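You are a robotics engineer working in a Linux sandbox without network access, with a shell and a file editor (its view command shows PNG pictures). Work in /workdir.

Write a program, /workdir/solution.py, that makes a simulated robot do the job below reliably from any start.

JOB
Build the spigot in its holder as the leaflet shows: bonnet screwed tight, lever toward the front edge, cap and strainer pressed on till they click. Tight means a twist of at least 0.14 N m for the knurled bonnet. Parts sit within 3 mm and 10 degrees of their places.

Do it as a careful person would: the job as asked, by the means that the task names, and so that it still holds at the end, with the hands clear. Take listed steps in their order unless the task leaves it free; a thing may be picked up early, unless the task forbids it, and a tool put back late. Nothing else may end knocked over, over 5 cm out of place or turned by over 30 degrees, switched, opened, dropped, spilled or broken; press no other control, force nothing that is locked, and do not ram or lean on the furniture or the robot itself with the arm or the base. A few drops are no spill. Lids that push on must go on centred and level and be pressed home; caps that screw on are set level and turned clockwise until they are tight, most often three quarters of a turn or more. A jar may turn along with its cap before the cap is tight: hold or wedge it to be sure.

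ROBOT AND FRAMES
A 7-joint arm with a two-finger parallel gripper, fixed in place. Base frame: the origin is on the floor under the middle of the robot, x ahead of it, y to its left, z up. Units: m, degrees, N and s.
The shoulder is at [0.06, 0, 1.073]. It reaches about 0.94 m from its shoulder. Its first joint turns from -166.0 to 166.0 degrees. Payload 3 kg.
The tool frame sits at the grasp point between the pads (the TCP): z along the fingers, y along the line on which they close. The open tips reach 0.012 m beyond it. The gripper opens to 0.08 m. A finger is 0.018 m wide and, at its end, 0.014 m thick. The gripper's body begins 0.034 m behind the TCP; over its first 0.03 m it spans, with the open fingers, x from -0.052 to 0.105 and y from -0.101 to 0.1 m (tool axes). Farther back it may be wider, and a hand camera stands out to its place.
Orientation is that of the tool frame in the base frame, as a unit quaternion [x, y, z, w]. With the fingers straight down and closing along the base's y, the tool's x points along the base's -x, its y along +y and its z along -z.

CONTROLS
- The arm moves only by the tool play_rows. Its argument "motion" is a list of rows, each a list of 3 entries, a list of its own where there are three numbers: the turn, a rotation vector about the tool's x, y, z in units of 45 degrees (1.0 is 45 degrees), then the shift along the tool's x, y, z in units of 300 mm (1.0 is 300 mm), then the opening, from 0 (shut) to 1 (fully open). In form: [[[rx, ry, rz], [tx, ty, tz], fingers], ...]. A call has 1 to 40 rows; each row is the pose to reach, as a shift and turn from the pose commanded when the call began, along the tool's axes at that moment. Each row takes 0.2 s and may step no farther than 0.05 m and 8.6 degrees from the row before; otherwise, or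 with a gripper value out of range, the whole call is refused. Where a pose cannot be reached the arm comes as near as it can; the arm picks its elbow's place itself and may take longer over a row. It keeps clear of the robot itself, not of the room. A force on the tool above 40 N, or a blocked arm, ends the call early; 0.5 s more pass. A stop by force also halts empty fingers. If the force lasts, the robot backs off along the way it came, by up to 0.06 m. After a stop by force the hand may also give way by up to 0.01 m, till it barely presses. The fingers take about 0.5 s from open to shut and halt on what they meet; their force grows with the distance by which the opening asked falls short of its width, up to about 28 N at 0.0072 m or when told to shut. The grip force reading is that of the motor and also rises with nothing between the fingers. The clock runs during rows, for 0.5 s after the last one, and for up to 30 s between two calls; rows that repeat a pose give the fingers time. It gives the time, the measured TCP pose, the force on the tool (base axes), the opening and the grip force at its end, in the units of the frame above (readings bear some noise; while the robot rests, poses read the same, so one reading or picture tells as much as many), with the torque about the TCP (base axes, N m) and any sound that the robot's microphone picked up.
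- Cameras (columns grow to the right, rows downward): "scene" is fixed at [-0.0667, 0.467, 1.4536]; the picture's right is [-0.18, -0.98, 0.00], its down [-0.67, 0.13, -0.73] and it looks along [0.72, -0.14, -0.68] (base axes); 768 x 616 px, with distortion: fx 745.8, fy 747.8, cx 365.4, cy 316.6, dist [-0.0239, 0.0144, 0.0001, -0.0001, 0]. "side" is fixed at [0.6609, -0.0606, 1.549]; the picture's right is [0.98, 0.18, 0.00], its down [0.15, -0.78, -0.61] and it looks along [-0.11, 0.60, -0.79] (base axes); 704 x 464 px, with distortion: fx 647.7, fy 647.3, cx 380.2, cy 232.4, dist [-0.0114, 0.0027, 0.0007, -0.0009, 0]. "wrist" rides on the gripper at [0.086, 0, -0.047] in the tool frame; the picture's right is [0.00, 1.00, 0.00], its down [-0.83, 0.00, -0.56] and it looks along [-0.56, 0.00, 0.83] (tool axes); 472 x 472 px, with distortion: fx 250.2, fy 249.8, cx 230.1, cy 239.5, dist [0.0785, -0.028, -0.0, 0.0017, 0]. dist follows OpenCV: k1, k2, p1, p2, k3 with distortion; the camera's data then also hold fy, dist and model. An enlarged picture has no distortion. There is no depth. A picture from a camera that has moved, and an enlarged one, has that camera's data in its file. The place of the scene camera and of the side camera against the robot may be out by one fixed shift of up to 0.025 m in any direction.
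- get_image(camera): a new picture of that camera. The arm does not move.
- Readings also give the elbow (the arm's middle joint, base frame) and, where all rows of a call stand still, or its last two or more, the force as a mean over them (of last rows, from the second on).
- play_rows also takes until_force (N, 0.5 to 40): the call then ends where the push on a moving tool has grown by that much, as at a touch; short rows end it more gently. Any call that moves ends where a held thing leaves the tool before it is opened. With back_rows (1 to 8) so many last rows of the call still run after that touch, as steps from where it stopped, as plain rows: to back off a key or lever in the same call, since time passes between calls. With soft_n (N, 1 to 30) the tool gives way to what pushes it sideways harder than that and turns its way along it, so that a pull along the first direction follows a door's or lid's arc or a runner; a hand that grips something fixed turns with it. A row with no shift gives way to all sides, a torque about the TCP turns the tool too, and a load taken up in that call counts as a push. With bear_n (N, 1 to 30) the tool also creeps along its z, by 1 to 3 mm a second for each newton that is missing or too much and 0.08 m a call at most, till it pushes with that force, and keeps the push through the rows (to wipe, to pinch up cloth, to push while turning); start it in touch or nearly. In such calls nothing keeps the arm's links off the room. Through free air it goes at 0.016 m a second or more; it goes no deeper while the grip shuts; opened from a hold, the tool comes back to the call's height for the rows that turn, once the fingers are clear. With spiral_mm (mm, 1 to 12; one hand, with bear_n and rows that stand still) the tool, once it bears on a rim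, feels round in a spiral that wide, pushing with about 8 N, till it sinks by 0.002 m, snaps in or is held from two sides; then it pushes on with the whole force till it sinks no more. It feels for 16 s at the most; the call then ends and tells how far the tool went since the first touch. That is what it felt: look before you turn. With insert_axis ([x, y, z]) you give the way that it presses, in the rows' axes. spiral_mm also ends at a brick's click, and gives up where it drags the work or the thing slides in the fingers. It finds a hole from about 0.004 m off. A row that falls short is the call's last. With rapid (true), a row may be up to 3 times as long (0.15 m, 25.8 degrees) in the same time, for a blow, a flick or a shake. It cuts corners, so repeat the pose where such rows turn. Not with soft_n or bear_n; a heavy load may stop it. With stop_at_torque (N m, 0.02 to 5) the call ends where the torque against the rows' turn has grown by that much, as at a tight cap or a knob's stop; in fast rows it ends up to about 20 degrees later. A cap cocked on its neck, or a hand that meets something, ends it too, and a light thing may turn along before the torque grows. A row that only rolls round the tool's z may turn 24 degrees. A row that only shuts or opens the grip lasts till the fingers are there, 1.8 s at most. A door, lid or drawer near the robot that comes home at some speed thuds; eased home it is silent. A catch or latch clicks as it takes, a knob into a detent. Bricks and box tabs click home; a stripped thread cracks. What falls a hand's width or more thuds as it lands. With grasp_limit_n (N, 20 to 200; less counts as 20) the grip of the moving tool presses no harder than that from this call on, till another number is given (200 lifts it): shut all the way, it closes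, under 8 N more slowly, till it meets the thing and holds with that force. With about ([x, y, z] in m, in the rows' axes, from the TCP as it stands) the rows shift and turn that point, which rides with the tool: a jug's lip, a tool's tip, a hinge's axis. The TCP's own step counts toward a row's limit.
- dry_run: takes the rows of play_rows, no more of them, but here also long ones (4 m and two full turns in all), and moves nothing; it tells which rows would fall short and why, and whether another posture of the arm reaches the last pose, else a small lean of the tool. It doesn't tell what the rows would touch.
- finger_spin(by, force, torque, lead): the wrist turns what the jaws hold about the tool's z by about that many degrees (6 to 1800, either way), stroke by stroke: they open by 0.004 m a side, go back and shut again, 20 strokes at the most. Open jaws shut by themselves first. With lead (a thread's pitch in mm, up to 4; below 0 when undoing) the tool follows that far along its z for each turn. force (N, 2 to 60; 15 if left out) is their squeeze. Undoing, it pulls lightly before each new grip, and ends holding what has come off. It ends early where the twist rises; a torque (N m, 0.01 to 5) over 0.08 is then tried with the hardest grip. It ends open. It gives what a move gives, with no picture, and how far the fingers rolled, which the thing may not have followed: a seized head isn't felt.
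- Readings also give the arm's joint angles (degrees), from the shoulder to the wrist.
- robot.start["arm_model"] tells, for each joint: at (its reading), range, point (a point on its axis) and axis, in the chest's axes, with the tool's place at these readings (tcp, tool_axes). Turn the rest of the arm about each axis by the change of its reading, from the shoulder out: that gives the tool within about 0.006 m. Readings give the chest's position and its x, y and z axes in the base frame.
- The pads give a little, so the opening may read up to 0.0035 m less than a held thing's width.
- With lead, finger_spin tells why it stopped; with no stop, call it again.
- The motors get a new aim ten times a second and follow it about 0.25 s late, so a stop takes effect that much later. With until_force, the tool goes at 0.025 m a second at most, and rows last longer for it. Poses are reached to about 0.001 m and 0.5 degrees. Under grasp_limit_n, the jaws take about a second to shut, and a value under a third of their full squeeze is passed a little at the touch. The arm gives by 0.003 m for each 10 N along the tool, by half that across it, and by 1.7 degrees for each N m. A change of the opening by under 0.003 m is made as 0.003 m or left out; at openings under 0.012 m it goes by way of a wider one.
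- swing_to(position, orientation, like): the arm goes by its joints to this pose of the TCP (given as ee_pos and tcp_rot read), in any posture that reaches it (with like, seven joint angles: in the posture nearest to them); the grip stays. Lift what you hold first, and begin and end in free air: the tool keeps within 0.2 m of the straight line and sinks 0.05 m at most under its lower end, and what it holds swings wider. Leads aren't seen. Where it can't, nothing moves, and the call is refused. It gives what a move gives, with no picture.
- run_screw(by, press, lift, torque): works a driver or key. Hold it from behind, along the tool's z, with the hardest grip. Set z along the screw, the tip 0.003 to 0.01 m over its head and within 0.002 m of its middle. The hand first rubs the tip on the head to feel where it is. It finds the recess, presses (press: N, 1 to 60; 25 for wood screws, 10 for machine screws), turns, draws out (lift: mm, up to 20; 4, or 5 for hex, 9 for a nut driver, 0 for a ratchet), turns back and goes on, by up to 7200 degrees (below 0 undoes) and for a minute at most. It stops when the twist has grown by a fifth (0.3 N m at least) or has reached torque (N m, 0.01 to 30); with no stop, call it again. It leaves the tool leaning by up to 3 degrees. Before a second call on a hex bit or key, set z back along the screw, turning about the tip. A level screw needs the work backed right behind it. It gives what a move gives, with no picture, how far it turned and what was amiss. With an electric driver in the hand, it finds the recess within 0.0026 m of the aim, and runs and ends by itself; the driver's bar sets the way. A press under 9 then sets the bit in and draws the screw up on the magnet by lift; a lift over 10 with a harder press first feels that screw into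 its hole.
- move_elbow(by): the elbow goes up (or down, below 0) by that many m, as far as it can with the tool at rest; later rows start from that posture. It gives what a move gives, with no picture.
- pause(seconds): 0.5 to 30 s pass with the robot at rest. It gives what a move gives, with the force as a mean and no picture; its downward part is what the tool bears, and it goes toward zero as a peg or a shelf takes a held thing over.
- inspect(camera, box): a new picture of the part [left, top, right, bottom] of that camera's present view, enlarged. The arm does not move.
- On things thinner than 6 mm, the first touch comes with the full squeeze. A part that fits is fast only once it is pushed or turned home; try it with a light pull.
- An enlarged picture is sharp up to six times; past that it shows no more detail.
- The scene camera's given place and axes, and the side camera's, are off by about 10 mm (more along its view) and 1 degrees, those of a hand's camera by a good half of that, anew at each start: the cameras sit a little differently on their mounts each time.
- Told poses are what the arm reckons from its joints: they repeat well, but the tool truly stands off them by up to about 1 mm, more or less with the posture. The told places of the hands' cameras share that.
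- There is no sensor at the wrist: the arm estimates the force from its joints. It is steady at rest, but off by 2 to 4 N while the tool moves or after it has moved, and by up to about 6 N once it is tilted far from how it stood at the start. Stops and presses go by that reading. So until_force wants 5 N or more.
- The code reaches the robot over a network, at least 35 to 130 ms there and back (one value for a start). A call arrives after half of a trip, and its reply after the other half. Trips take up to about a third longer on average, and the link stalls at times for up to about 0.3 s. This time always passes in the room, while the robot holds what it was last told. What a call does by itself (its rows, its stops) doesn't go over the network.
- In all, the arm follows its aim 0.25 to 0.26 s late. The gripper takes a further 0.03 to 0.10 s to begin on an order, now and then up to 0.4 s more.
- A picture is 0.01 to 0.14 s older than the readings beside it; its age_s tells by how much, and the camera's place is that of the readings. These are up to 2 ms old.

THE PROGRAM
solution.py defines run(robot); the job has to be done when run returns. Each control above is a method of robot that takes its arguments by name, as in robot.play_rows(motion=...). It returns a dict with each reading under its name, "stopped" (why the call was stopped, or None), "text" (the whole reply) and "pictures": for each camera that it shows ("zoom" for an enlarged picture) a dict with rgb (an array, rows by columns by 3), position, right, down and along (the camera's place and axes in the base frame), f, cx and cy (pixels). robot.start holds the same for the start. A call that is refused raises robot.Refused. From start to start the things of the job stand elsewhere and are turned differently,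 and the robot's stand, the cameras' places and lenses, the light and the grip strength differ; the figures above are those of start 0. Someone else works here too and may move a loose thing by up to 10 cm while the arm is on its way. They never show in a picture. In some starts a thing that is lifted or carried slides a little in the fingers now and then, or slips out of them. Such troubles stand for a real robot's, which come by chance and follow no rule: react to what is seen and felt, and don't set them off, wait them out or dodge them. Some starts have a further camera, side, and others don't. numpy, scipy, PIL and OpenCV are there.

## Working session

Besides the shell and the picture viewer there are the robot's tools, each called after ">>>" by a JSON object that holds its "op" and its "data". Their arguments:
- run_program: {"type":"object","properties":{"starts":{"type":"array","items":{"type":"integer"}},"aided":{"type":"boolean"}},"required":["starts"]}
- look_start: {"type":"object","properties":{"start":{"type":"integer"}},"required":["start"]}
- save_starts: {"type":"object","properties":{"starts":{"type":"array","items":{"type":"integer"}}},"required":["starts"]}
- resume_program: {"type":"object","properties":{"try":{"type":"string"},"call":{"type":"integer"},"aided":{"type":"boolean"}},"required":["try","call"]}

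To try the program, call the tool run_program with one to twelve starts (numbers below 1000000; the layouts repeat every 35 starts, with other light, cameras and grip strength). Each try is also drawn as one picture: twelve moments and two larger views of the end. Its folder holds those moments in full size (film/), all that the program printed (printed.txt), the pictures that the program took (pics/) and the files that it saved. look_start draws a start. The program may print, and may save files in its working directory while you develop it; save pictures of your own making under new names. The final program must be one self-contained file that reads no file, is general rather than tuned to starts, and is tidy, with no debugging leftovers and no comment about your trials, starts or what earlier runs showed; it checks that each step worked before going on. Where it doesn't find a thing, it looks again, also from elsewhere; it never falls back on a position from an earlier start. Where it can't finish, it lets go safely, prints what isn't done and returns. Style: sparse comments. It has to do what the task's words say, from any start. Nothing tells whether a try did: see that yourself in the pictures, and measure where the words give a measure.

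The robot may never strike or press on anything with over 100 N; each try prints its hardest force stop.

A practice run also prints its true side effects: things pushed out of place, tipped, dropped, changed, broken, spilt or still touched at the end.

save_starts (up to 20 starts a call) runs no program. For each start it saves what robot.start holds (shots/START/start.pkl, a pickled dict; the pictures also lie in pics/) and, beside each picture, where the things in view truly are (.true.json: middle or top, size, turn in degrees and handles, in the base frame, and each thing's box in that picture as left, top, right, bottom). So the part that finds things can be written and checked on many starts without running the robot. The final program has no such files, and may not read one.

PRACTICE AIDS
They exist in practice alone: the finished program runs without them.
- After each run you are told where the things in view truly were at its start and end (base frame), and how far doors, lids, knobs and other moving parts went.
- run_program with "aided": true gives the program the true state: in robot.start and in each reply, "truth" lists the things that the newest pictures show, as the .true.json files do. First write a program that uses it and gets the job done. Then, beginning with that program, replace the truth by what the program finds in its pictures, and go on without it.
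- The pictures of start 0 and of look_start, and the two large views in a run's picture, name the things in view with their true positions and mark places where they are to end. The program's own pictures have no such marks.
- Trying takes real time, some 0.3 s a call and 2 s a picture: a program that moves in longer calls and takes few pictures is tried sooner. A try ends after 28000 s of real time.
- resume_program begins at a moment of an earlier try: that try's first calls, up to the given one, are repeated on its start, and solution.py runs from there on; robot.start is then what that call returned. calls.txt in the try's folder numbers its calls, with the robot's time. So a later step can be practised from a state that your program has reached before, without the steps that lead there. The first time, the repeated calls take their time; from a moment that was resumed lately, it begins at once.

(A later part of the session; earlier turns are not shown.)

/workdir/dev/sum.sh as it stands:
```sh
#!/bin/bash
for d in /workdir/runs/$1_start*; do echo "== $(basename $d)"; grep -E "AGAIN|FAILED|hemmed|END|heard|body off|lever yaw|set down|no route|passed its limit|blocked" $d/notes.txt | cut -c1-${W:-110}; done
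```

>>> {"op": "run_program", "data": {"starts": [109,119,122,123,125,127,128,130,132,135,136,138]}}

```text
start 109: the program ran to its end; ended at 852 s after 504 calls; force stops 1, the hardest at 41 N; side effects: none; picture: runs/067_start109/film.png
truly, at the start (base frame, m): spigot body middle [0.597, 0.11, 0.758], turned 135.0 degrees; valve liner middle [0.656, 0.196, 0.755], turned -154.0 degrees; valve core middle [0.698, 0.318, 0.773], turned -46.0 degrees; stem seal middle [0.94, 0.046, 0.755], turned -54.0 degrees; spigot lever middle [0.75, -0.047, 0.746], turned 36.0 degrees; shank gasket middle [0.896, 0.013, 0.762], turned -144.0 degrees; knurled bonnet middle [0.701, 0.233, 0.75], turned -36.0 degrees; stem cap middle [0.746, -0.137, 0.748], turned -35.0 degrees; mesh strainer middle [0.853, -0.024, 0.757], turned 113.0 degrees; carrying handle middle [0.34, 0.333, 0.761], turned 45.0 degrees; handle rest middle [0.339, 0.332, 0.749], turned -45.0 degrees; carrier base middle [0.424, 0.417, 0.746], turned -45.0 degrees; gift bottle middle [0.486, 0.242, 0.812], turned -70.0 degrees; gift bottle middle [0.547, 0.302, 0.812], turned -45.0 degrees; handle knob middle [0.456, 0.534, 0.75], turned -45.0 degrees; gift bottle middle [0.607, 0.362, 0.812], turned -20.0 degrees
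truly, at the end (base frame, m): spigot body middle [0.769, 0.086, 0.792], turned -45.0 degrees; valve liner middle [0.77, 0.086, 0.794], turned -135.0 degrees; valve core middle [0.77, 0.086, 0.811], turned -45.0 degrees; stem seal middle [0.769, 0.086, 0.811], turned 174.0 degrees; spigot lever middle [0.755, 0.071, 0.828], turned -45.0 degrees; shank gasket middle [0.79, 0.065, 0.792], turned 45.0 degrees; knurled bonnet middle [0.769, 0.086, 0.812], turned -46.0 degrees; stem cap middle [0.77, 0.086, 0.843], turned -34.0 degrees; mesh strainer middle [0.817, 0.039, 0.792], turned 129.0 degrees; gift bottle middle [0.486, 0.242, 0.812], turned -70.0 degrees; gift bottle middle [0.547, 0.302, 0.812], turned -45.0 degrees; gift bottle middle [0.607, 0.362, 0.812], turned -20.0 degrees; carrying handle middle [0.34, 0.333, 0.761], turned 45.0 degrees
The spigot is built.

start 119: the program ran to its end; ended at 928 s after 472 calls; force stops 0; side effects: none; picture: runs/067_start119/film.png
truly, at the start (base frame, m): spigot body middle [0.048, 0.653, 0.758], turned 12.0 degrees; valve liner middle [0.16, 0.639, 0.755], turned -30.0 degrees; valve core middle [0.067, 0.561, 0.773], turned -139.0 degrees; stem seal middle [0.359, 0.805, 0.755], turned 11.0 degrees; spigot lever middle [0.287, 0.555, 0.746], turned 88.0 degrees; shank gasket middle [0.37, 0.751, 0.762], turned -79.0 degrees; knurled bonnet middle [0.097, 0.728, 0.75], turned -42.0 degrees; stem cap middle [0.404, 0.585, 0.748], turned -18.0 degrees; mesh strainer middle [0.385, 0.696, 0.757], turned 178.0 degrees; gift bottle middle [-0.077, 0.615, 0.812], turned -25.0 degrees; gift bottle middle [-0.077, 0.7, 0.812], turned 0.0 degrees
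truly, at the end (base frame, m): spigot body middle [0.234, 0.705, 0.792], turned 0.0 degrees; valve liner middle [0.234, 0.705, 0.793], turned -1.0 degrees; valve core middle [0.234, 0.705, 0.811], turned -179.0 degrees; stem seal middle [0.234, 0.706, 0.811], turned -95.0 degrees; spigot lever middle [0.234, 0.685, 0.828], turned 1.0 degrees; shank gasket middle [0.264, 0.705, 0.791], turned 90.0 degrees; knurled bonnet middle [0.234, 0.705, 0.812], turned -61.0 degrees; stem cap middle [0.234, 0.705, 0.843], turned -7.0 degrees; mesh strainer middle [0.301, 0.706, 0.792], turned -90.0 degrees; gift bottle middle [-0.077, 0.615, 0.812], turned -25.0 degrees; gift bottle middle [-0.077, 0.7, 0.812], turned 0.0 degrees; parts rest middle [0.369, 0.75, 0.748], turned 11.0 degrees
The spigot is built.

start 122: the program ran to its end; ended at 756 s after 444 calls; force stops 0; side effects: none; picture: runs/067_start122/film.png
truly, at the start (base frame, m): spigot body middle [0.459, 0.383, 0.758], turned 90.0 degrees; valve liner middle [0.645, 0.342, 0.755], turned 144.0 degrees; valve core middle [0.63, 0.389, 0.773], turned -40.0 degrees; stem seal middle [0.748, 0.546, 0.755], turned -6.0 degrees; spigot lever middle [0.537, 0.368, 0.746], turned -12.0 degrees; shank gasket middle [0.743, 0.491, 0.762], turned -96.0 degrees; knurled bonnet middle [0.475, 0.493, 0.75], turned 29.0 degrees; stem cap middle [0.697, 0.351, 0.748], turned -108.0 degrees; mesh strainer middle [0.741, 0.434, 0.757], turned 161.0 degrees; gift bottle middle [0.273, 0.415, 0.812], turned -25.0 degrees; gift bottle middle [0.273, 0.5, 0.812], turned 0.0 degrees; gift bottle middle [0.273, 0.585, 0.812], turned 25.0 degrees; carrying handle middle [0.105, 0.376, 0.761], turned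 90.0 degrees; handle rest middle [0.105, 0.375, 0.749], turned 0.0 degrees; carrier base middle [0.105, 0.495, 0.746], turned 0.0 degrees
truly, at the end (base frame, m): spigot body middle [0.586, 0.504, 0.792], turned 0.0 degrees; valve liner middle [0.585, 0.504, 0.793], turned 179.0 degrees; valve core middle [0.585, 0.504, 0.811], turned -2.0 degrees; stem seal middle [0.586, 0.504, 0.811], turned -114.0 degrees; spigot lever middle [0.585, 0.483, 0.828], turned -1.0 degrees; shank gasket middle [0.615, 0.504, 0.791], turned 90.0 degrees; knurled bonnet middle [0.585, 0.504, 0.812], turned -22.0 degrees; stem cap middle [0.585, 0.504, 0.843], turned -88.0 degrees; mesh strainer middle [0.652, 0.504, 0.792], turned -92.0 degrees; gift bottle middle [0.273, 0.415, 0.812], turned -25.0 degrees; gift bottle middle [0.273, 0.5, 0.812], turned 0.0 degrees; gift bottle middle [0.273, 0.585, 0.812], turned 25.0 degrees; carrying handle middle [0.105, 0.376, 0.761], turned 90.0 degrees; handle rest middle [0.105, 0.375, 0.749], turned 0.0 degrees
The spigot is built.

start 123: the program ran to its end; ended at 691 s after 416 calls; force stops 0; side effects: none; picture: runs/067_start123/film.png
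truly, at the start (base frame, m): spigot body middle [0.459, 0.644, 0.758], turned -164.0 degrees; valve liner middle [0.389, 0.724, 0.755], turned -69.0 degrees; valve core middle [0.316, 0.47, 0.773], turned 120.0 degrees; stem seal middle [0.536, 0.597, 0.755], turned -41.0 degrees; spigot lever middle [0.226, 0.53, 0.746], turned 171.0 degrees; shank gasket middle [0.5, 0.556, 0.762], turned -131.0 degrees; knurled bonnet middle [0.284, 0.576, 0.75], turned -123.0 degrees; stem cap middle [0.334, 0.329, 0.748], turned -23.0 degrees; mesh strainer middle [0.466, 0.51, 0.757], turned 125.0 degrees; gift bottle middle [0.098, 0.701, 0.812], turned -70.0 degrees; gift bottle middle [0.158, 0.762, 0.812], turned -45.0 degrees
truly, at the end (base frame, m): spigot body middle [0.381, 0.546, 0.792], turned -45.0 degrees; valve liner middle [0.381, 0.546, 0.793], turned -45.0 degrees; valve core middle [0.381, 0.546, 0.811], turned 135.0 degrees; stem seal middle [0.381, 0.546, 0.811], turned 148.0 degrees; spigot lever middle [0.366, 0.531, 0.828], turned -45.0 degrees; shank gasket middle [0.402, 0.525, 0.791], turned -135.0 degrees; knurled bonnet middle [0.38, 0.546, 0.812], turned -155.0 degrees; stem cap middle [0.381, 0.546, 0.843], turned -18.0 degrees; mesh strainer middle [0.428, 0.499, 0.792], turned -135.0 degrees; parts rest middle [0.499, 0.554, 0.748], turned -41.0 degrees; gift bottle middle [0.098, 0.701, 0.812], turned -70.0 degrees; gift bottle middle [0.158, 0.762, 0.812], turned -45.0 degrees
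The spigot is built.

start 125: the program ran to its end; ended at 725 s after 434 calls; force stops 0; side effects: none; picture: runs/067_start125/film.png
truly, at the start (base frame, m): spigot body middle [0.224, 0.603, 0.758], turned -131.0 degrees; valve liner middle [0.241, 0.402, 0.755], turned 94.0 degrees; valve core middle [0.387, 0.386, 0.773], turned 166.0 degrees; stem seal middle [0.58, 0.696, 0.755], turned -9.0 degrees; spigot lever middle [0.562, 0.51, 0.746], turned -94.0 degrees; shank gasket middle [0.571, 0.642, 0.762], turned -99.0 degrees; knurled bonnet middle [0.416, 0.675, 0.75], turned -31.0 degrees; stem cap middle [0.593, 0.422, 0.748], turned -11.0 degrees; mesh strainer middle [0.566, 0.585, 0.757], turned 157.0 degrees; gift bottle middle [0.123, 0.465, 0.812], turned -25.0 degrees
truly, at the end (base frame, m): spigot body middle [0.435, 0.555, 0.792], turned 0.0 degrees; valve liner middle [0.435, 0.555, 0.793], turned 90.0 degrees; valve core middle [0.435, 0.555, 0.811], turned -178.0 degrees; stem seal middle [0.435, 0.555, 0.811], turned -120.0 degrees; spigot lever middle [0.436, 0.534, 0.828], turned 2.0 degrees; shank gasket middle [0.465, 0.555, 0.792], turned -90.0 degrees; knurled bonnet middle [0.435, 0.555, 0.812], turned 4.0 degrees; stem cap middle [0.435, 0.555, 0.843], turned 12.0 degrees; mesh strainer middle [0.502, 0.555, 0.792], turned -91.0 degrees; gift bottle middle [0.123, 0.465, 0.812], turned -25.0 degrees; gift bottle middle [0.123, 0.55, 0.812], turned 0.0 degrees; gift bottle middle [0.123, 0.635, 0.812], turned 25.0 degrees; parts rest middle [0.571, 0.641, 0.748], turned -10.0 degrees
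The spigot is built.

start 127: the program ran to its end; ended at 830 s after 504 calls; force stops 0; side effects: none; picture: runs/067_start127/film.png
truly, at the start (base frame, m): spigot body middle [0.677, 0.01, 0.758], turned -94.0 degrees; valve liner middle [0.777, -0.299, 0.755], turned 63.0 degrees; valve core middle [0.769, -0.156, 0.773], turned 14.0 degrees; stem seal middle [0.933, -0.057, 0.755], turned -52.0 degrees; spigot lever middle [0.667, -0.114, 0.746], turned -138.0 degrees; shank gasket middle [0.889, -0.09, 0.762], turned -142.0 degrees; knurled bonnet middle [0.753, 0.105, 0.75], turned -64.0 degrees; stem cap middle [0.721, -0.213, 0.748], turned -57.0 degrees; mesh strainer middle [0.847, -0.129, 0.757], turned 114.0 degrees; gift bottle middle [0.547, 0.161, 0.812], turned -45.0 degrees; gift bottle middle [0.486, 0.1, 0.812], turned -70.0 degrees; gift bottle middle [0.607, 0.221, 0.812], turned -20.0 degrees; carrier base middle [0.424, 0.276, 0.746], turned -45.0 degrees; carrying handle middle [0.34, 0.192, 0.761], turned 45.0 degrees; handle rest middle [0.339, 0.191, 0.749], turned -45.0 degrees; handle knob middle [0.456, 0.392, 0.75], turned -45.0 degrees
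truly, at the end (base frame, m): spigot body middle [0.769, -0.056, 0.792], turned -45.0 degrees; valve liner middle [0.769, -0.055, 0.793], turned 44.0 degrees; valve core middle [0.769, -0.055, 0.811], turned -44.0 degrees; stem seal middle [0.769, -0.055, 0.811], turned 101.0 degrees; spigot lever middle [0.755, -0.071, 0.828], turned -43.0 degrees; shank gasket middle [0.79, -0.077, 0.792], turned 45.0 degrees; knurled bonnet middle [0.769, -0.055, 0.812], turned -75.0 degrees; stem cap middle [0.769, -0.055, 0.843], turned -68.0 degrees; mesh strainer middle [0.816, -0.103, 0.792], turned -136.0 degrees; gift bottle middle [0.486, 0.1, 0.812], turned -70.0 degrees; gift bottle middle [0.547, 0.161, 0.812], turned -45.0 degrees; gift bottle middle [0.607, 0.221, 0.812], turned -20.0 degrees; carrying handle middle [0.34, 0.192, 0.761], turned 45.0 degrees; handle rest middle [0.339, 0.191, 0.749], turned -45.0 degrees
The spigot is built.

start 128: the program ran to its end; ended at 670 s after 405 calls; force stops 0; side effects: none; picture: runs/067_start128/film.png
truly, at the start (base frame, m): spigot body middle [0.342, 0.43, 0.758], turned -87.0 degrees; valve liner middle [0.59, 0.466, 0.755], turned 16.0 degrees; valve core middle [0.306, 0.516, 0.773], turned -52.0 degrees; stem seal middle [0.511, 0.656, 0.755], turned -21.0 degrees; spigot lever middle [0.452, 0.459, 0.746], turned 77.0 degrees; shank gasket middle [0.491, 0.605, 0.762], turned -111.0 degrees; knurled bonnet middle [0.246, 0.578, 0.75], turned 84.0 degrees; stem cap middle [0.419, 0.394, 0.748], turned -16.0 degrees; mesh strainer middle [0.475, 0.55, 0.757], turned 146.0 degrees; gift bottle middle [0.073, 0.465, 0.812], turned -25.0 degrees; gift bottle middle [0.073,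 0.55, 0.812], turned 0.0 degrees; carrying handle middle [-0.095, 0.426, 0.761], turned 90.0 degrees; handle rest middle [-0.095, 0.425, 0.749], turned 0.0 degrees; gift bottle middle [0.073, 0.635, 0.812], turned 25.0 degrees; carrier base middle [-0.095, 0.545, 0.746], turned 0.0 degrees; handle knob middle [-0.155, 0.65, 0.75], turned 0.0 degrees
truly, at the end (base frame, m): spigot body middle [0.383, 0.555, 0.792], turned 0.0 degrees; valve liner middle [0.383, 0.556, 0.793], turned 0.0 degrees; valve core middle [0.383, 0.556, 0.811], turned 1.0 degrees; stem seal middle [0.383, 0.555, 0.811], turned -7.0 degrees; spigot lever middle [0.383, 0.534, 0.829], turned 1.0 degrees; shank gasket middle [0.413, 0.555, 0.791], turned -90.0 degrees; knurled bonnet middle [0.383, 0.555, 0.812], turned 79.0 degrees; stem cap middle [0.383, 0.556, 0.843], turned -8.0 degrees; mesh strainer middle [0.45, 0.555, 0.792], turned -90.0 degrees; gift bottle middle [0.073, 0.465, 0.812], turned -25.0 degrees; gift bottle middle [0.073, 0.55, 0.812], turned 0.0 degrees; parts rest middle [0.49, 0.604, 0.748], turned -21.0 degrees; gift bottle middle [0.073, 0.635, 0.812], turned 25.0 degrees
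The spigot is built.

start 130: the program ran to its end; ended at 809 s after 450 calls; force stops 0; side effects: none; picture: runs/067_start130/film.png
truly, at the start (base frame, m): spigot body middle [0.225, 0.475, 0.758], turned 119.0 degrees; valve liner middle [0.373, 0.415, 0.755], turned -114.0 degrees; valve core middle [0.325, 0.457, 0.773], turned -101.0 degrees; stem seal middle [0.546, 0.724, 0.755], turned 18.0 degrees; spigot lever middle [0.486, 0.462, 0.746], turned 78.0 degrees; shank gasket middle [0.563, 0.672, 0.762], turned -72.0 degrees; knurled bonnet middle [0.309, 0.659, 0.75], turned 35.0 degrees; stem cap middle [0.592, 0.483, 0.748], turned -6.0 degrees; mesh strainer middle [0.585, 0.619, 0.757], turned -176.0 degrees; gift bottle middle [0.123, 0.515, 0.812], turned -25.0 degrees; carrying handle middle [-0.045, 0.476, 0.761], turned 90.0 degrees; handle rest middle [-0.045, 0.475, 0.749], turned 0.0 degrees; gift bottle middle [0.123, 0.6, 0.812], turned 0.0 degrees; carrier base middle [-0.045, 0.595, 0.746], turned 0.0 degrees; gift bottle middle [0.123, 0.685, 0.812], turned 25.0 degrees; handle knob middle [-0.105, 0.7, 0.75], turned 0.0 degrees
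truly, at the end (base frame, m): spigot body middle [0.433, 0.605, 0.792], turned 0.0 degrees; valve liner middle [0.433, 0.606, 0.793], turned -90.0 degrees; valve core middle [0.433, 0.606, 0.811], turned -3.0 degrees; stem seal middle [0.434, 0.605, 0.811], turned -54.0 degrees; spigot lever middle [0.432, 0.584, 0.829], turned -3.0 degrees; shank gasket middle [0.463, 0.605, 0.792], turned 90.0 degrees; knurled bonnet middle [0.433, 0.605, 0.812], turned 25.0 degrees; stem cap middle [0.433, 0.606, 0.843], turned 14.0 degrees; mesh strainer middle [0.5, 0.605, 0.792], turned -90.0 degrees; gift bottle middle [0.123, 0.515, 0.812], turned -25.0 degrees; gift bottle middle [0.123, 0.6, 0.812], turned 0.0 degrees; gift bottle middle [0.123, 0.685, 0.812], turned 25.0 degrees
The spigot is built.

start 132: the program ran to its end; ended at 696 s after 419 calls; force stops 0; side effects: none; picture: runs/067_start132/film.png
truly, at the start (base frame, m): spigot body middle [0.671, 0.307, 0.758], turned -68.0 degrees; valve liner middle [0.419, 0.094, 0.755], turned 109.0 degrees; valve core middle [0.369, 0.334, 0.773], turned -107.0 degrees; stem seal middle [0.663, 0.169, 0.755], turned -35.0 degrees; spigot lever middle [0.541, 0.167, 0.746], turned 32.0 degrees; shank gasket middle [0.632, 0.124, 0.762], turned -125.0 degrees; knurled bonnet middle [0.455, 0.328, 0.75], turned 60.0 degrees; stem cap middle [0.516, 0.067, 0.748], turned -61.0 degrees; mesh strainer middle [0.602, 0.075, 0.757], turned 131.0 degrees
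truly, at the end (base frame, m): spigot body middle [0.522, 0.263, 0.792], turned -45.0 degrees; valve liner middle [0.522, 0.264, 0.793], turned 135.0 degrees; valve core middle [0.522, 0.264, 0.811], turned -48.0 degrees; stem seal middle [0.523, 0.263, 0.811], turned 86.0 degrees; spigot lever middle [0.507, 0.25, 0.828], turned -47.0 degrees; shank gasket middle [0.543, 0.242, 0.792], turned -135.0 degrees; knurled bonnet middle [0.522, 0.264, 0.812], turned 25.0 degrees; stem cap middle [0.522, 0.264, 0.843], turned -22.0 degrees; mesh strainer middle [0.569, 0.216, 0.792], turned -136.0 degrees; parts rest middle [0.631, 0.123, 0.748], turned -35.0 degrees; gift bottle middle [0.299, 0.479, 0.812], turned -45.0 degrees; gift bottle middle [0.239, 0.419, 0.812], turned -70.0 degrees; gift bottle middle [0.359, 0.539, 0.812], turned -20.0 degrees; spigot leaflet middle [0.721, 0.538, 0.873], turned -48.0 degrees
The spigot is built.

start 135: the program ran to its end; ended at 686 s after 409 calls; force stops 0; side effects: none; picture: runs/067_start135/film.png
truly, at the start (base frame, m): spigot body middle [0.431, 0.364, 0.758], turned 165.0 degrees; valve liner middle [0.698, 0.271, 0.755], turned 91.0 degrees; valve core middle [0.59, 0.564, 0.773], turned 87.0 degrees; stem seal middle [0.699, 0.503, 0.755], turned -10.0 degrees; spigot lever middle [0.579, 0.329, 0.746], turned -128.0 degrees; shank gasket middle [0.69, 0.449, 0.762], turned -100.0 degrees; knurled bonnet middle [0.43, 0.47, 0.75], turned -30.0 degrees; stem cap middle [0.652, 0.308, 0.748], turned -171.0 degrees; mesh strainer middle [0.685, 0.392, 0.757], turned 157.0 degrees; gift bottle middle [0.223, 0.365, 0.812], turned -25.0 degrees; gift bottle middle [0.223, 0.45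, 0.812], turned 0.0 degrees; gift bottle middle [0.223, 0.535, 0.812], turned 25.0 degrees
truly, at the end (base frame, m): spigot body middle [0.535, 0.455, 0.792], turned 0.0 degrees; valve liner middle [0.535, 0.455, 0.793], turned 179.0 degrees; valve core middle [0.535, 0.455, 0.811], turned 1.0 degrees; stem seal middle [0.534, 0.455, 0.811], turned -63.0 degrees; spigot lever middle [0.534, 0.434, 0.828], turned -2.0 degrees; shank gasket middle [0.564, 0.455, 0.792], turned -90.0 degrees; knurled bonnet middle [0.534, 0.455, 0.812], turned 32.0 degrees; stem cap middle [0.535, 0.455, 0.843], turned -162.0 degrees; mesh strainer middle [0.601, 0.455, 0.792], turned -91.0 degrees; gift bottle middle [0.223, 0.365, 0.812], turned -25.0 degrees; gift bottle middle [0.223, 0.45, 0.812], turned 0.0 degrees; gift bottle middle [0.223, 0.535, 0.812], turned 25.0 degrees; parts rest middle [0.69, 0.448, 0.748], turned -10.0 degrees
The spigot is built.

start 136: the program ran to its end; ended at 1140 s after 544 calls; force stops 0; side effects: none; picture: runs/067_start136/film.png
truly, at the start (base frame, m): spigot body middle [0.215, 0.61, 0.758], turned 107.0 degrees; valve liner middle [0.331, 0.501, 0.755], turned 132.0 degrees; valve core middle [0.37, 0.424, 0.773], turned -69.0 degrees; stem seal middle [0.509, 0.721, 0.755], turned 0.0 degrees; spigot lever middle [0.44, 0.444, 0.746], turned -167.0 degrees; shank gasket middle [0.509, 0.666, 0.762], turned -90.0 degrees; knurled bonnet middle [0.425, 0.71, 0.75], turned -56.0 degrees; stem cap middle [0.485, 0.431, 0.748], turned -6.0 degrees; mesh strainer middle [0.514, 0.609, 0.757], turned 167.0 degrees; gift bottle middle [0.123, 0.515, 0.812], turned -25.0 degrees
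truly, at the end (base frame, m): spigot body middle [0.433, 0.605, 0.792], turned -1.0 degrees; valve liner middle [0.434, 0.605, 0.793], turned 89.0 degrees; valve core middle [0.433, 0.605, 0.811], turned -1.0 degrees; stem seal middle [0.434, 0.605, 0.811], turned -70.0 degrees; spigot lever middle [0.434, 0.584, 0.828], turned 0.0 degrees; shank gasket middle [0.463, 0.604, 0.792], turned 89.0 degrees; knurled bonnet middle [0.433, 0.605, 0.812], turned 87.0 degrees; stem cap middle [0.433, 0.605, 0.843], turned 6.0 degrees; mesh strainer middle [0.5, 0.603, 0.792], turned 89.0 degrees; gift bottle middle [0.123, 0.515, 0.812], turned -25.0 degrees; gift bottle middle [0.123, 0.6, 0.812], turned 0.0 degrees; gift bottle middle [0.123, 0.685, 0.812], turned 25.0 degrees; parts rest middle [0.509, 0.666, 0.748], turned 0.0 degrees
The spigot is built.

start 138: the program ran to its end; ended at 775 s after 451 calls; force stops 0; side effects: none; picture: runs/067_start138/film.png
truly, at the start (base frame, m): spigot body middle [0.171, 0.697, 0.758], turned -116.0 degrees; valve liner middle [0.503, 0.545, 0.755], turned 129.0 degrees; valve core middle [0.209, 0.503, 0.773], turned -46.0 degrees; stem seal middle [0.487, 0.723, 0.755], turned 19.0 degrees; spigot lever middle [0.392, 0.465, 0.746], turned 53.0 degrees; shank gasket middle [0.505, 0.671, 0.762], turned -71.0 degrees; knurled bonnet middle [0.28, 0.602, 0.75], turned -153.0 degrees; stem cap middle [0.545, 0.492, 0.748], turned -5.0 degrees; mesh strainer middle [0.529, 0.619, 0.757], turned -174.0 degrees
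truly, at the end (base frame, m): spigot body middle [0.383, 0.605, 0.792], turned 0.0 degrees; valve liner middle [0.383, 0.605, 0.793], turned 91.0 degrees; valve core middle [0.383, 0.605, 0.811], turned -177.0 degrees; stem seal middle [0.382, 0.605, 0.811], turned -172.0 degrees; spigot lever middle [0.384, 0.584, 0.829], turned 3.0 degrees; shank gasket middle [0.413, 0.605, 0.792], turned -91.0 degrees; knurled bonnet middle [0.383, 0.605, 0.812], turned 172.0 degrees; stem cap middle [0.383, 0.605, 0.843], turned 11.0 degrees; mesh strainer middle [0.45, 0.604, 0.792], turned 91.0 degrees; gift bottle middle [0.073, 0.515, 0.812], turned -25.0 degrees; gift bottle middle [0.073, 0.6, 0.812], turned 0.0 degrees; gift bottle middle [0.073, 0.685, 0.812], turned 25.0 degrees; parts rest middle [0.506, 0.67, 0.748], turned 19.0 degrees
The spigot is built.
```

```bash
cd /workdir && ls && wc -l src/*.py solution.py && dev/sum.sh 067 | tail -80
```

```text
dev
pics
runs
shots
solution.py
src
start0
v
    73 src/a_geom.py
   122 src/b_shape.py
   208 src/c_parts.py
   204 src/d_vision.py
   225 src/e_arm.py
   129 src/f_find.py
    70 src/g_room.py
   365 src/h_plan.py
   321 src/i_bench.py
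   509 src/j_job.py
  2300 solution.py
  4526 total
c50 seal set down at [-120.0 -85.0 5.5 | z -0.148 0.046 0.988 yaw 160.8] settles [-120.0 -85.0 2.4 | z 0.001 -
c284 lever yaw -89.99 core -87.92 []
c301 lever yaw 1.58 core 1.89 []
c337    heard snap in play_rows
c412    heard snap in play_rows
c420 body off [-2.31 -0.20 -0.21 | -0.1 -0.0 -0.3]
c432 body off [-0.20 0.25 -0.01 | 0.0 -0.0 -0.1]
c434 END cpu 203 real 1433 []
== 067_start127
c40 hemmed in seal
c50 seal set down at [-160.0 -145.0 5.8 | z -0.026 -0.239 0.971 yaw 84.5] settles [-160.0 -145.0 2.7 | z 0.001
c57 hemmed in strainer
c67 core set down at [-140.0 -85.0 -0.7 | z 0.001 0.002 1.000 yaw -107.3] settles [-140.0 -85.0 -0.7 | z 0.001
c74 AGAIN the core was in the way of the strainer
c84 strainer set down at [-86.5 -128.6 11.8 | z -0.965 0.260 0.000 yaw -109.4] settles [-86.5 -128.6 11.8 | z 
c345 lever yaw 86.74 core 88.93 []
c361 lever yaw -0.53 core -2.01 []
c398    heard snap in play_rows
c493    heard snap in play_rows
c502 body off [-0.63 -0.30 0.27 | 0.2 -0.3 0.7]
c504 END cpu 247 real 1598 []
== 067_start128
c272 lever yaw 1.29 core 1.15 []
c308    heard snap in play_rows
c366 AGAIN the strainer is not where it was
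c393    heard snap in play_rows
c401 body off [-1.08 0.47 0.29 | 0.0 -0.2 0.7]
c405 END cpu 208 real 1398 []
== 067_start130
c37 hemmed in seal
c49 seal set down at [-140.0 -45.0 5.4 | z -0.121 -0.098 0.988 yaw 39.5] settles [-140.0 -45.0 2.5 | z 0.001 -
c57 hemmed in strainer
c68 strainer set down at [-37.5 -111.2 11.5 | z -0.176 -0.984 -0.000 yaw -9.5] settles [-37.5 -111.2 11.5 | z 
c300 lever yaw -87.22 core -87.12 []
c315 lever yaw -0.51 core 2.92 []
c351    heard snap in play_rows
c433    heard snap in play_rows
c442 body off [-2.24 0.44 0.11 | 0.1 0.2 0.6]
c450 END cpu 256 real 1570 []
== 067_start132
c279 lever yaw -92.22 core -89.89 []
c294 lever yaw 0.13 core 2.08 []
c332    heard snap in play_rows
c405    heard snap in play_rows
c413 body off [-1.49 0.79 0.16 | 0.2 0.0 -1.0]
c419 END cpu 236 real 1474 []
== 067_start135
c261 lever yaw 74.89 core 75.33 []
c278 lever yaw -0.63 core -2.06 []
c314    heard snap in play_rows
c385    heard snap in play_rows
c393 body off [-2.03 0.24 -0.06 | -0.2 0.1 -1.2]
c407 body off [-0.92 0.72 0.01 | -0.0 0.0 -0.4]
c409 END cpu 199 real 1393 []
== 067_start136
c42 AGAIN the body has left the fingers
c67 body set down at [-172.7 -3.5 17.3 | z 0.509 -0.861 0.000 yaw 30.6] settles [-172.7 -3.5 17.3 | z 0.509 -0
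c69 body set down at [-164.6 -0.4 17.3 | z 0.185 -0.983 0.001 yaw 10.7] settles [-164.6 -0.4 17.3 | z 0.185 -0
c75 AGAIN the body had to be set down first
c84 body set down at [-154.3 -22.9 4.1 | z -0.225 -0.084 0.971 yaw -69.6] settles [-160.0 -25.0 0.2 | z 0.001 
c90 AGAIN the body had to be set down first
c333 lever yaw -90.50 core -90.84 []
c350 lever yaw -0.40 core -0.46 []
c387    heard snap in play_rows
c404 AGAIN the gasket has left the fingers
c433 gasket set down at [-160.0 -145.0 4.5 | z 0.001 0.001 1.000 yaw 160.6] settles [-160.0 -145.0 3.2 | z 0.0
c440 AGAIN the gasket had to be set down first
c449 gasket set down at [-160.0 -145.0 32.1 | z 0.942 -0.337 -0.001 yaw 85.3] settles [-160.0 -145.0 16.0 | z 
c457 AGAIN the gasket had to be set down first
c533    heard snap in play_rows
c542 body off [-1.00 0.06 0.16 | 0.1 -0.1 -0.8]
c544 END cpu 674 real 2368 []
== 067_start138
c264 AGAIN the lever has left the fingers
c302 lever yaw 88.88 core 86.02 []
c317 lever yaw 1.19 core -1.72 []
c353    heard snap in play_rows
c440    heard snap in play_rows
c447 body off [-2.00 0.34 0.02 | 0.3 0.0 0.1]
c451 END cpu 299 real 1642 []
```

```bash
cd /workdir && cat dev/final.py && cat dev/build.sh && python3 dev/margins.py 067 | tail -60
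```

```text
import ast,glob,sys
src=''.join(open(f).read() for f in sorted(glob.glob('/workdir/src/*.py')))
def is_note(n):
    if isinstance(n,ast.Expr) and isinstance(n.value,ast.Call) and getattr(n.value.func,'id','')=='note': return True
    return isinstance(n,ast.If) and not n.orelse and all(map(is_note,n.body))
drop=set()
for n in ast.walk(ast.parse(src)):
    if is_note(n): drop|=set(range(n.lineno,n.end_lineno+1))
out=''.join(l for k,l in enumerate(src.splitlines(True),1) if k not in drop)
while '\n\n\n\n' in out: out=out.replace('\n\n\n\n','\n\n\n')
ast.parse(out); assert 'note(' not in out and 'truth' not in out
open(sys.argv[1],'w').write(out); print(len(out.splitlines()),'lines')
#!/bin/sh
cd /workdir
cat src/*.py dev/hook.py "$@" > solution.py && python3 -c "import ast;ast.parse(open('solution.py').read())" && wc -l solution.py
067:109 inserts {} presses {'seal': 3}
067:127 inserts {'strainer': 2} presses {'liner': 3}
067:132 inserts {'body': 2} presses {}
again body     n 383 med 0.66 p5 0.49 0.09@067:122#171 0.09@067:138#190 0.13@067:138#187
again core     n 116 med 0.63 p5 0.00 0.00@067:109#156 0.00@067:119#145 0.00@067:122#141
again holder   n 408 med 0.74 p5 0.49 0.21@067:122#170 0.30@067:136#210 0.32@067:119#174
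base body      n  12 med 0.75 p5 0.62 0.62@067:109#41 0.64@067:127#47 0.69@067:123#33
base bonnet    n  24 med 0.80 p5 0.75 0.72@067:109#124 0.75@067:109#119 0.75@067:123#105
base cap       n  24 med 0.85 p5 0.69 0.65@067:109#157 0.69@067:109#162 0.78@067:127#158
base core      n  12 med 0.68 p5 0.59 0.59@067:109#74 0.60@067:136#79 0.66@067:123#65
base gasket    n  27 med 0.75 p5 0.40 0.39@067:130#165 0.40@067:130#165 0.63@067:138#171
base lever     n  25 med 0.59 p5 0.45 0.36@067:123#125 0.45@067:109#144 0.45@067:127#140
base liner     n  37 med 0.70 p5 0.60 0.59@067:127#63 0.60@067:128#51 0.61@067:109#63
base seal      n  33 med 0.74 p5 0.42 0.42@067:123#78 0.42@067:123#78 0.45@067:123#82
base strainer  n  16 med 0.56 p5 0.32 0.32@067:138#183 0.45@067:109#196 0.47@067:109#191
hand body      n  59 med 0.72 p5 0.63 0.59@067:109#39 0.59@067:127#41 0.63@067:127#42
hand bonnet    n  48 med 0.81 p5 0.75 0.67@067:109#116 0.72@067:127#112 0.75@067:136#109
hand cap       n  48 med 0.82 p5 0.70 0.65@067:109#148 0.69@067:109#147 0.70@067:109#152
hand core      n  50 med 0.70 p5 0.57 0.55@067:109#71 0.57@067:122#63 0.57@067:127#81
hand gasket    n  52 med 0.81 p5 0.65 0.62@067:109#166 0.64@067:109#169 0.65@067:119#155
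hand lever     n  49 med 0.68 p5 0.48 0.44@067:109#129 0.45@067:109#134 0.48@067:109#133
hand liner     n  48 med 0.75 p5 0.67 0.63@067:109#50 0.67@067:127#54 0.67@067:127#55
hand seal      n  56 med 0.71 p5 0.63 0.61@067:109#78 0.61@067:109#83 0.63@067:132#75
hand strainer  n  58 med 0.64 p5 0.54 0.53@067:127#179 0.54@067:127#186 0.54@067:127#191
lies body      n  32 med 0.74 p5 0.61 0.57@067:127#40 0.61@067:127#39 0.67@067:119#34
lies bonnet    n  26 med 0.79 p5 0.67 0.67@067:109#109 0.67@067:109#43 0.67@067:127#105
lies cap       n  29 med 0.88 p5 0.80 0.79@067:109#145 0.80@067:109#146 0.80@067:127#141
lies core      n  27 med 0.75 p5 0.54 0.51@067:109#64 0.54@067:109#65 0.63@067:127#32
lies gasket    n  37 med 0.77 p5 0.34 0.31@067:122#69 0.34@067:136#82 0.56@067:130#26
lies lever     n  48 med 0.70 p5 0.41 0.34@067:109#140 0.34@067:127#136 0.41@067:135#113
lies liner     n  24 med 0.81 p5 0.75 0.74@067:127#49 0.75@067:128#37 0.76@067:135#31
lies rest      n  13 med 0.85 p5 0.57 0.57@067:132#130 0.74@067:125#25 0.75@067:122#149
lies seal      n  32 med 0.80 p5 0.69 0.69@067:125#24 0.69@067:135#63 0.70@067:128#71
lies strainer  n  55 med 0.67 p5 0.50 0.03@067:128#156 0.29@067:119#185 0.50@067:132#131
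read core      n  12 med 0.77 p5 0.69 0.69@067:109#125 0.74@067:127#121 0.75@067:128#106
shank          n  25 med 0.68 p5 0.00 0.00@067:127#183 0.00@067:127#190 0.00@067:128#168
```

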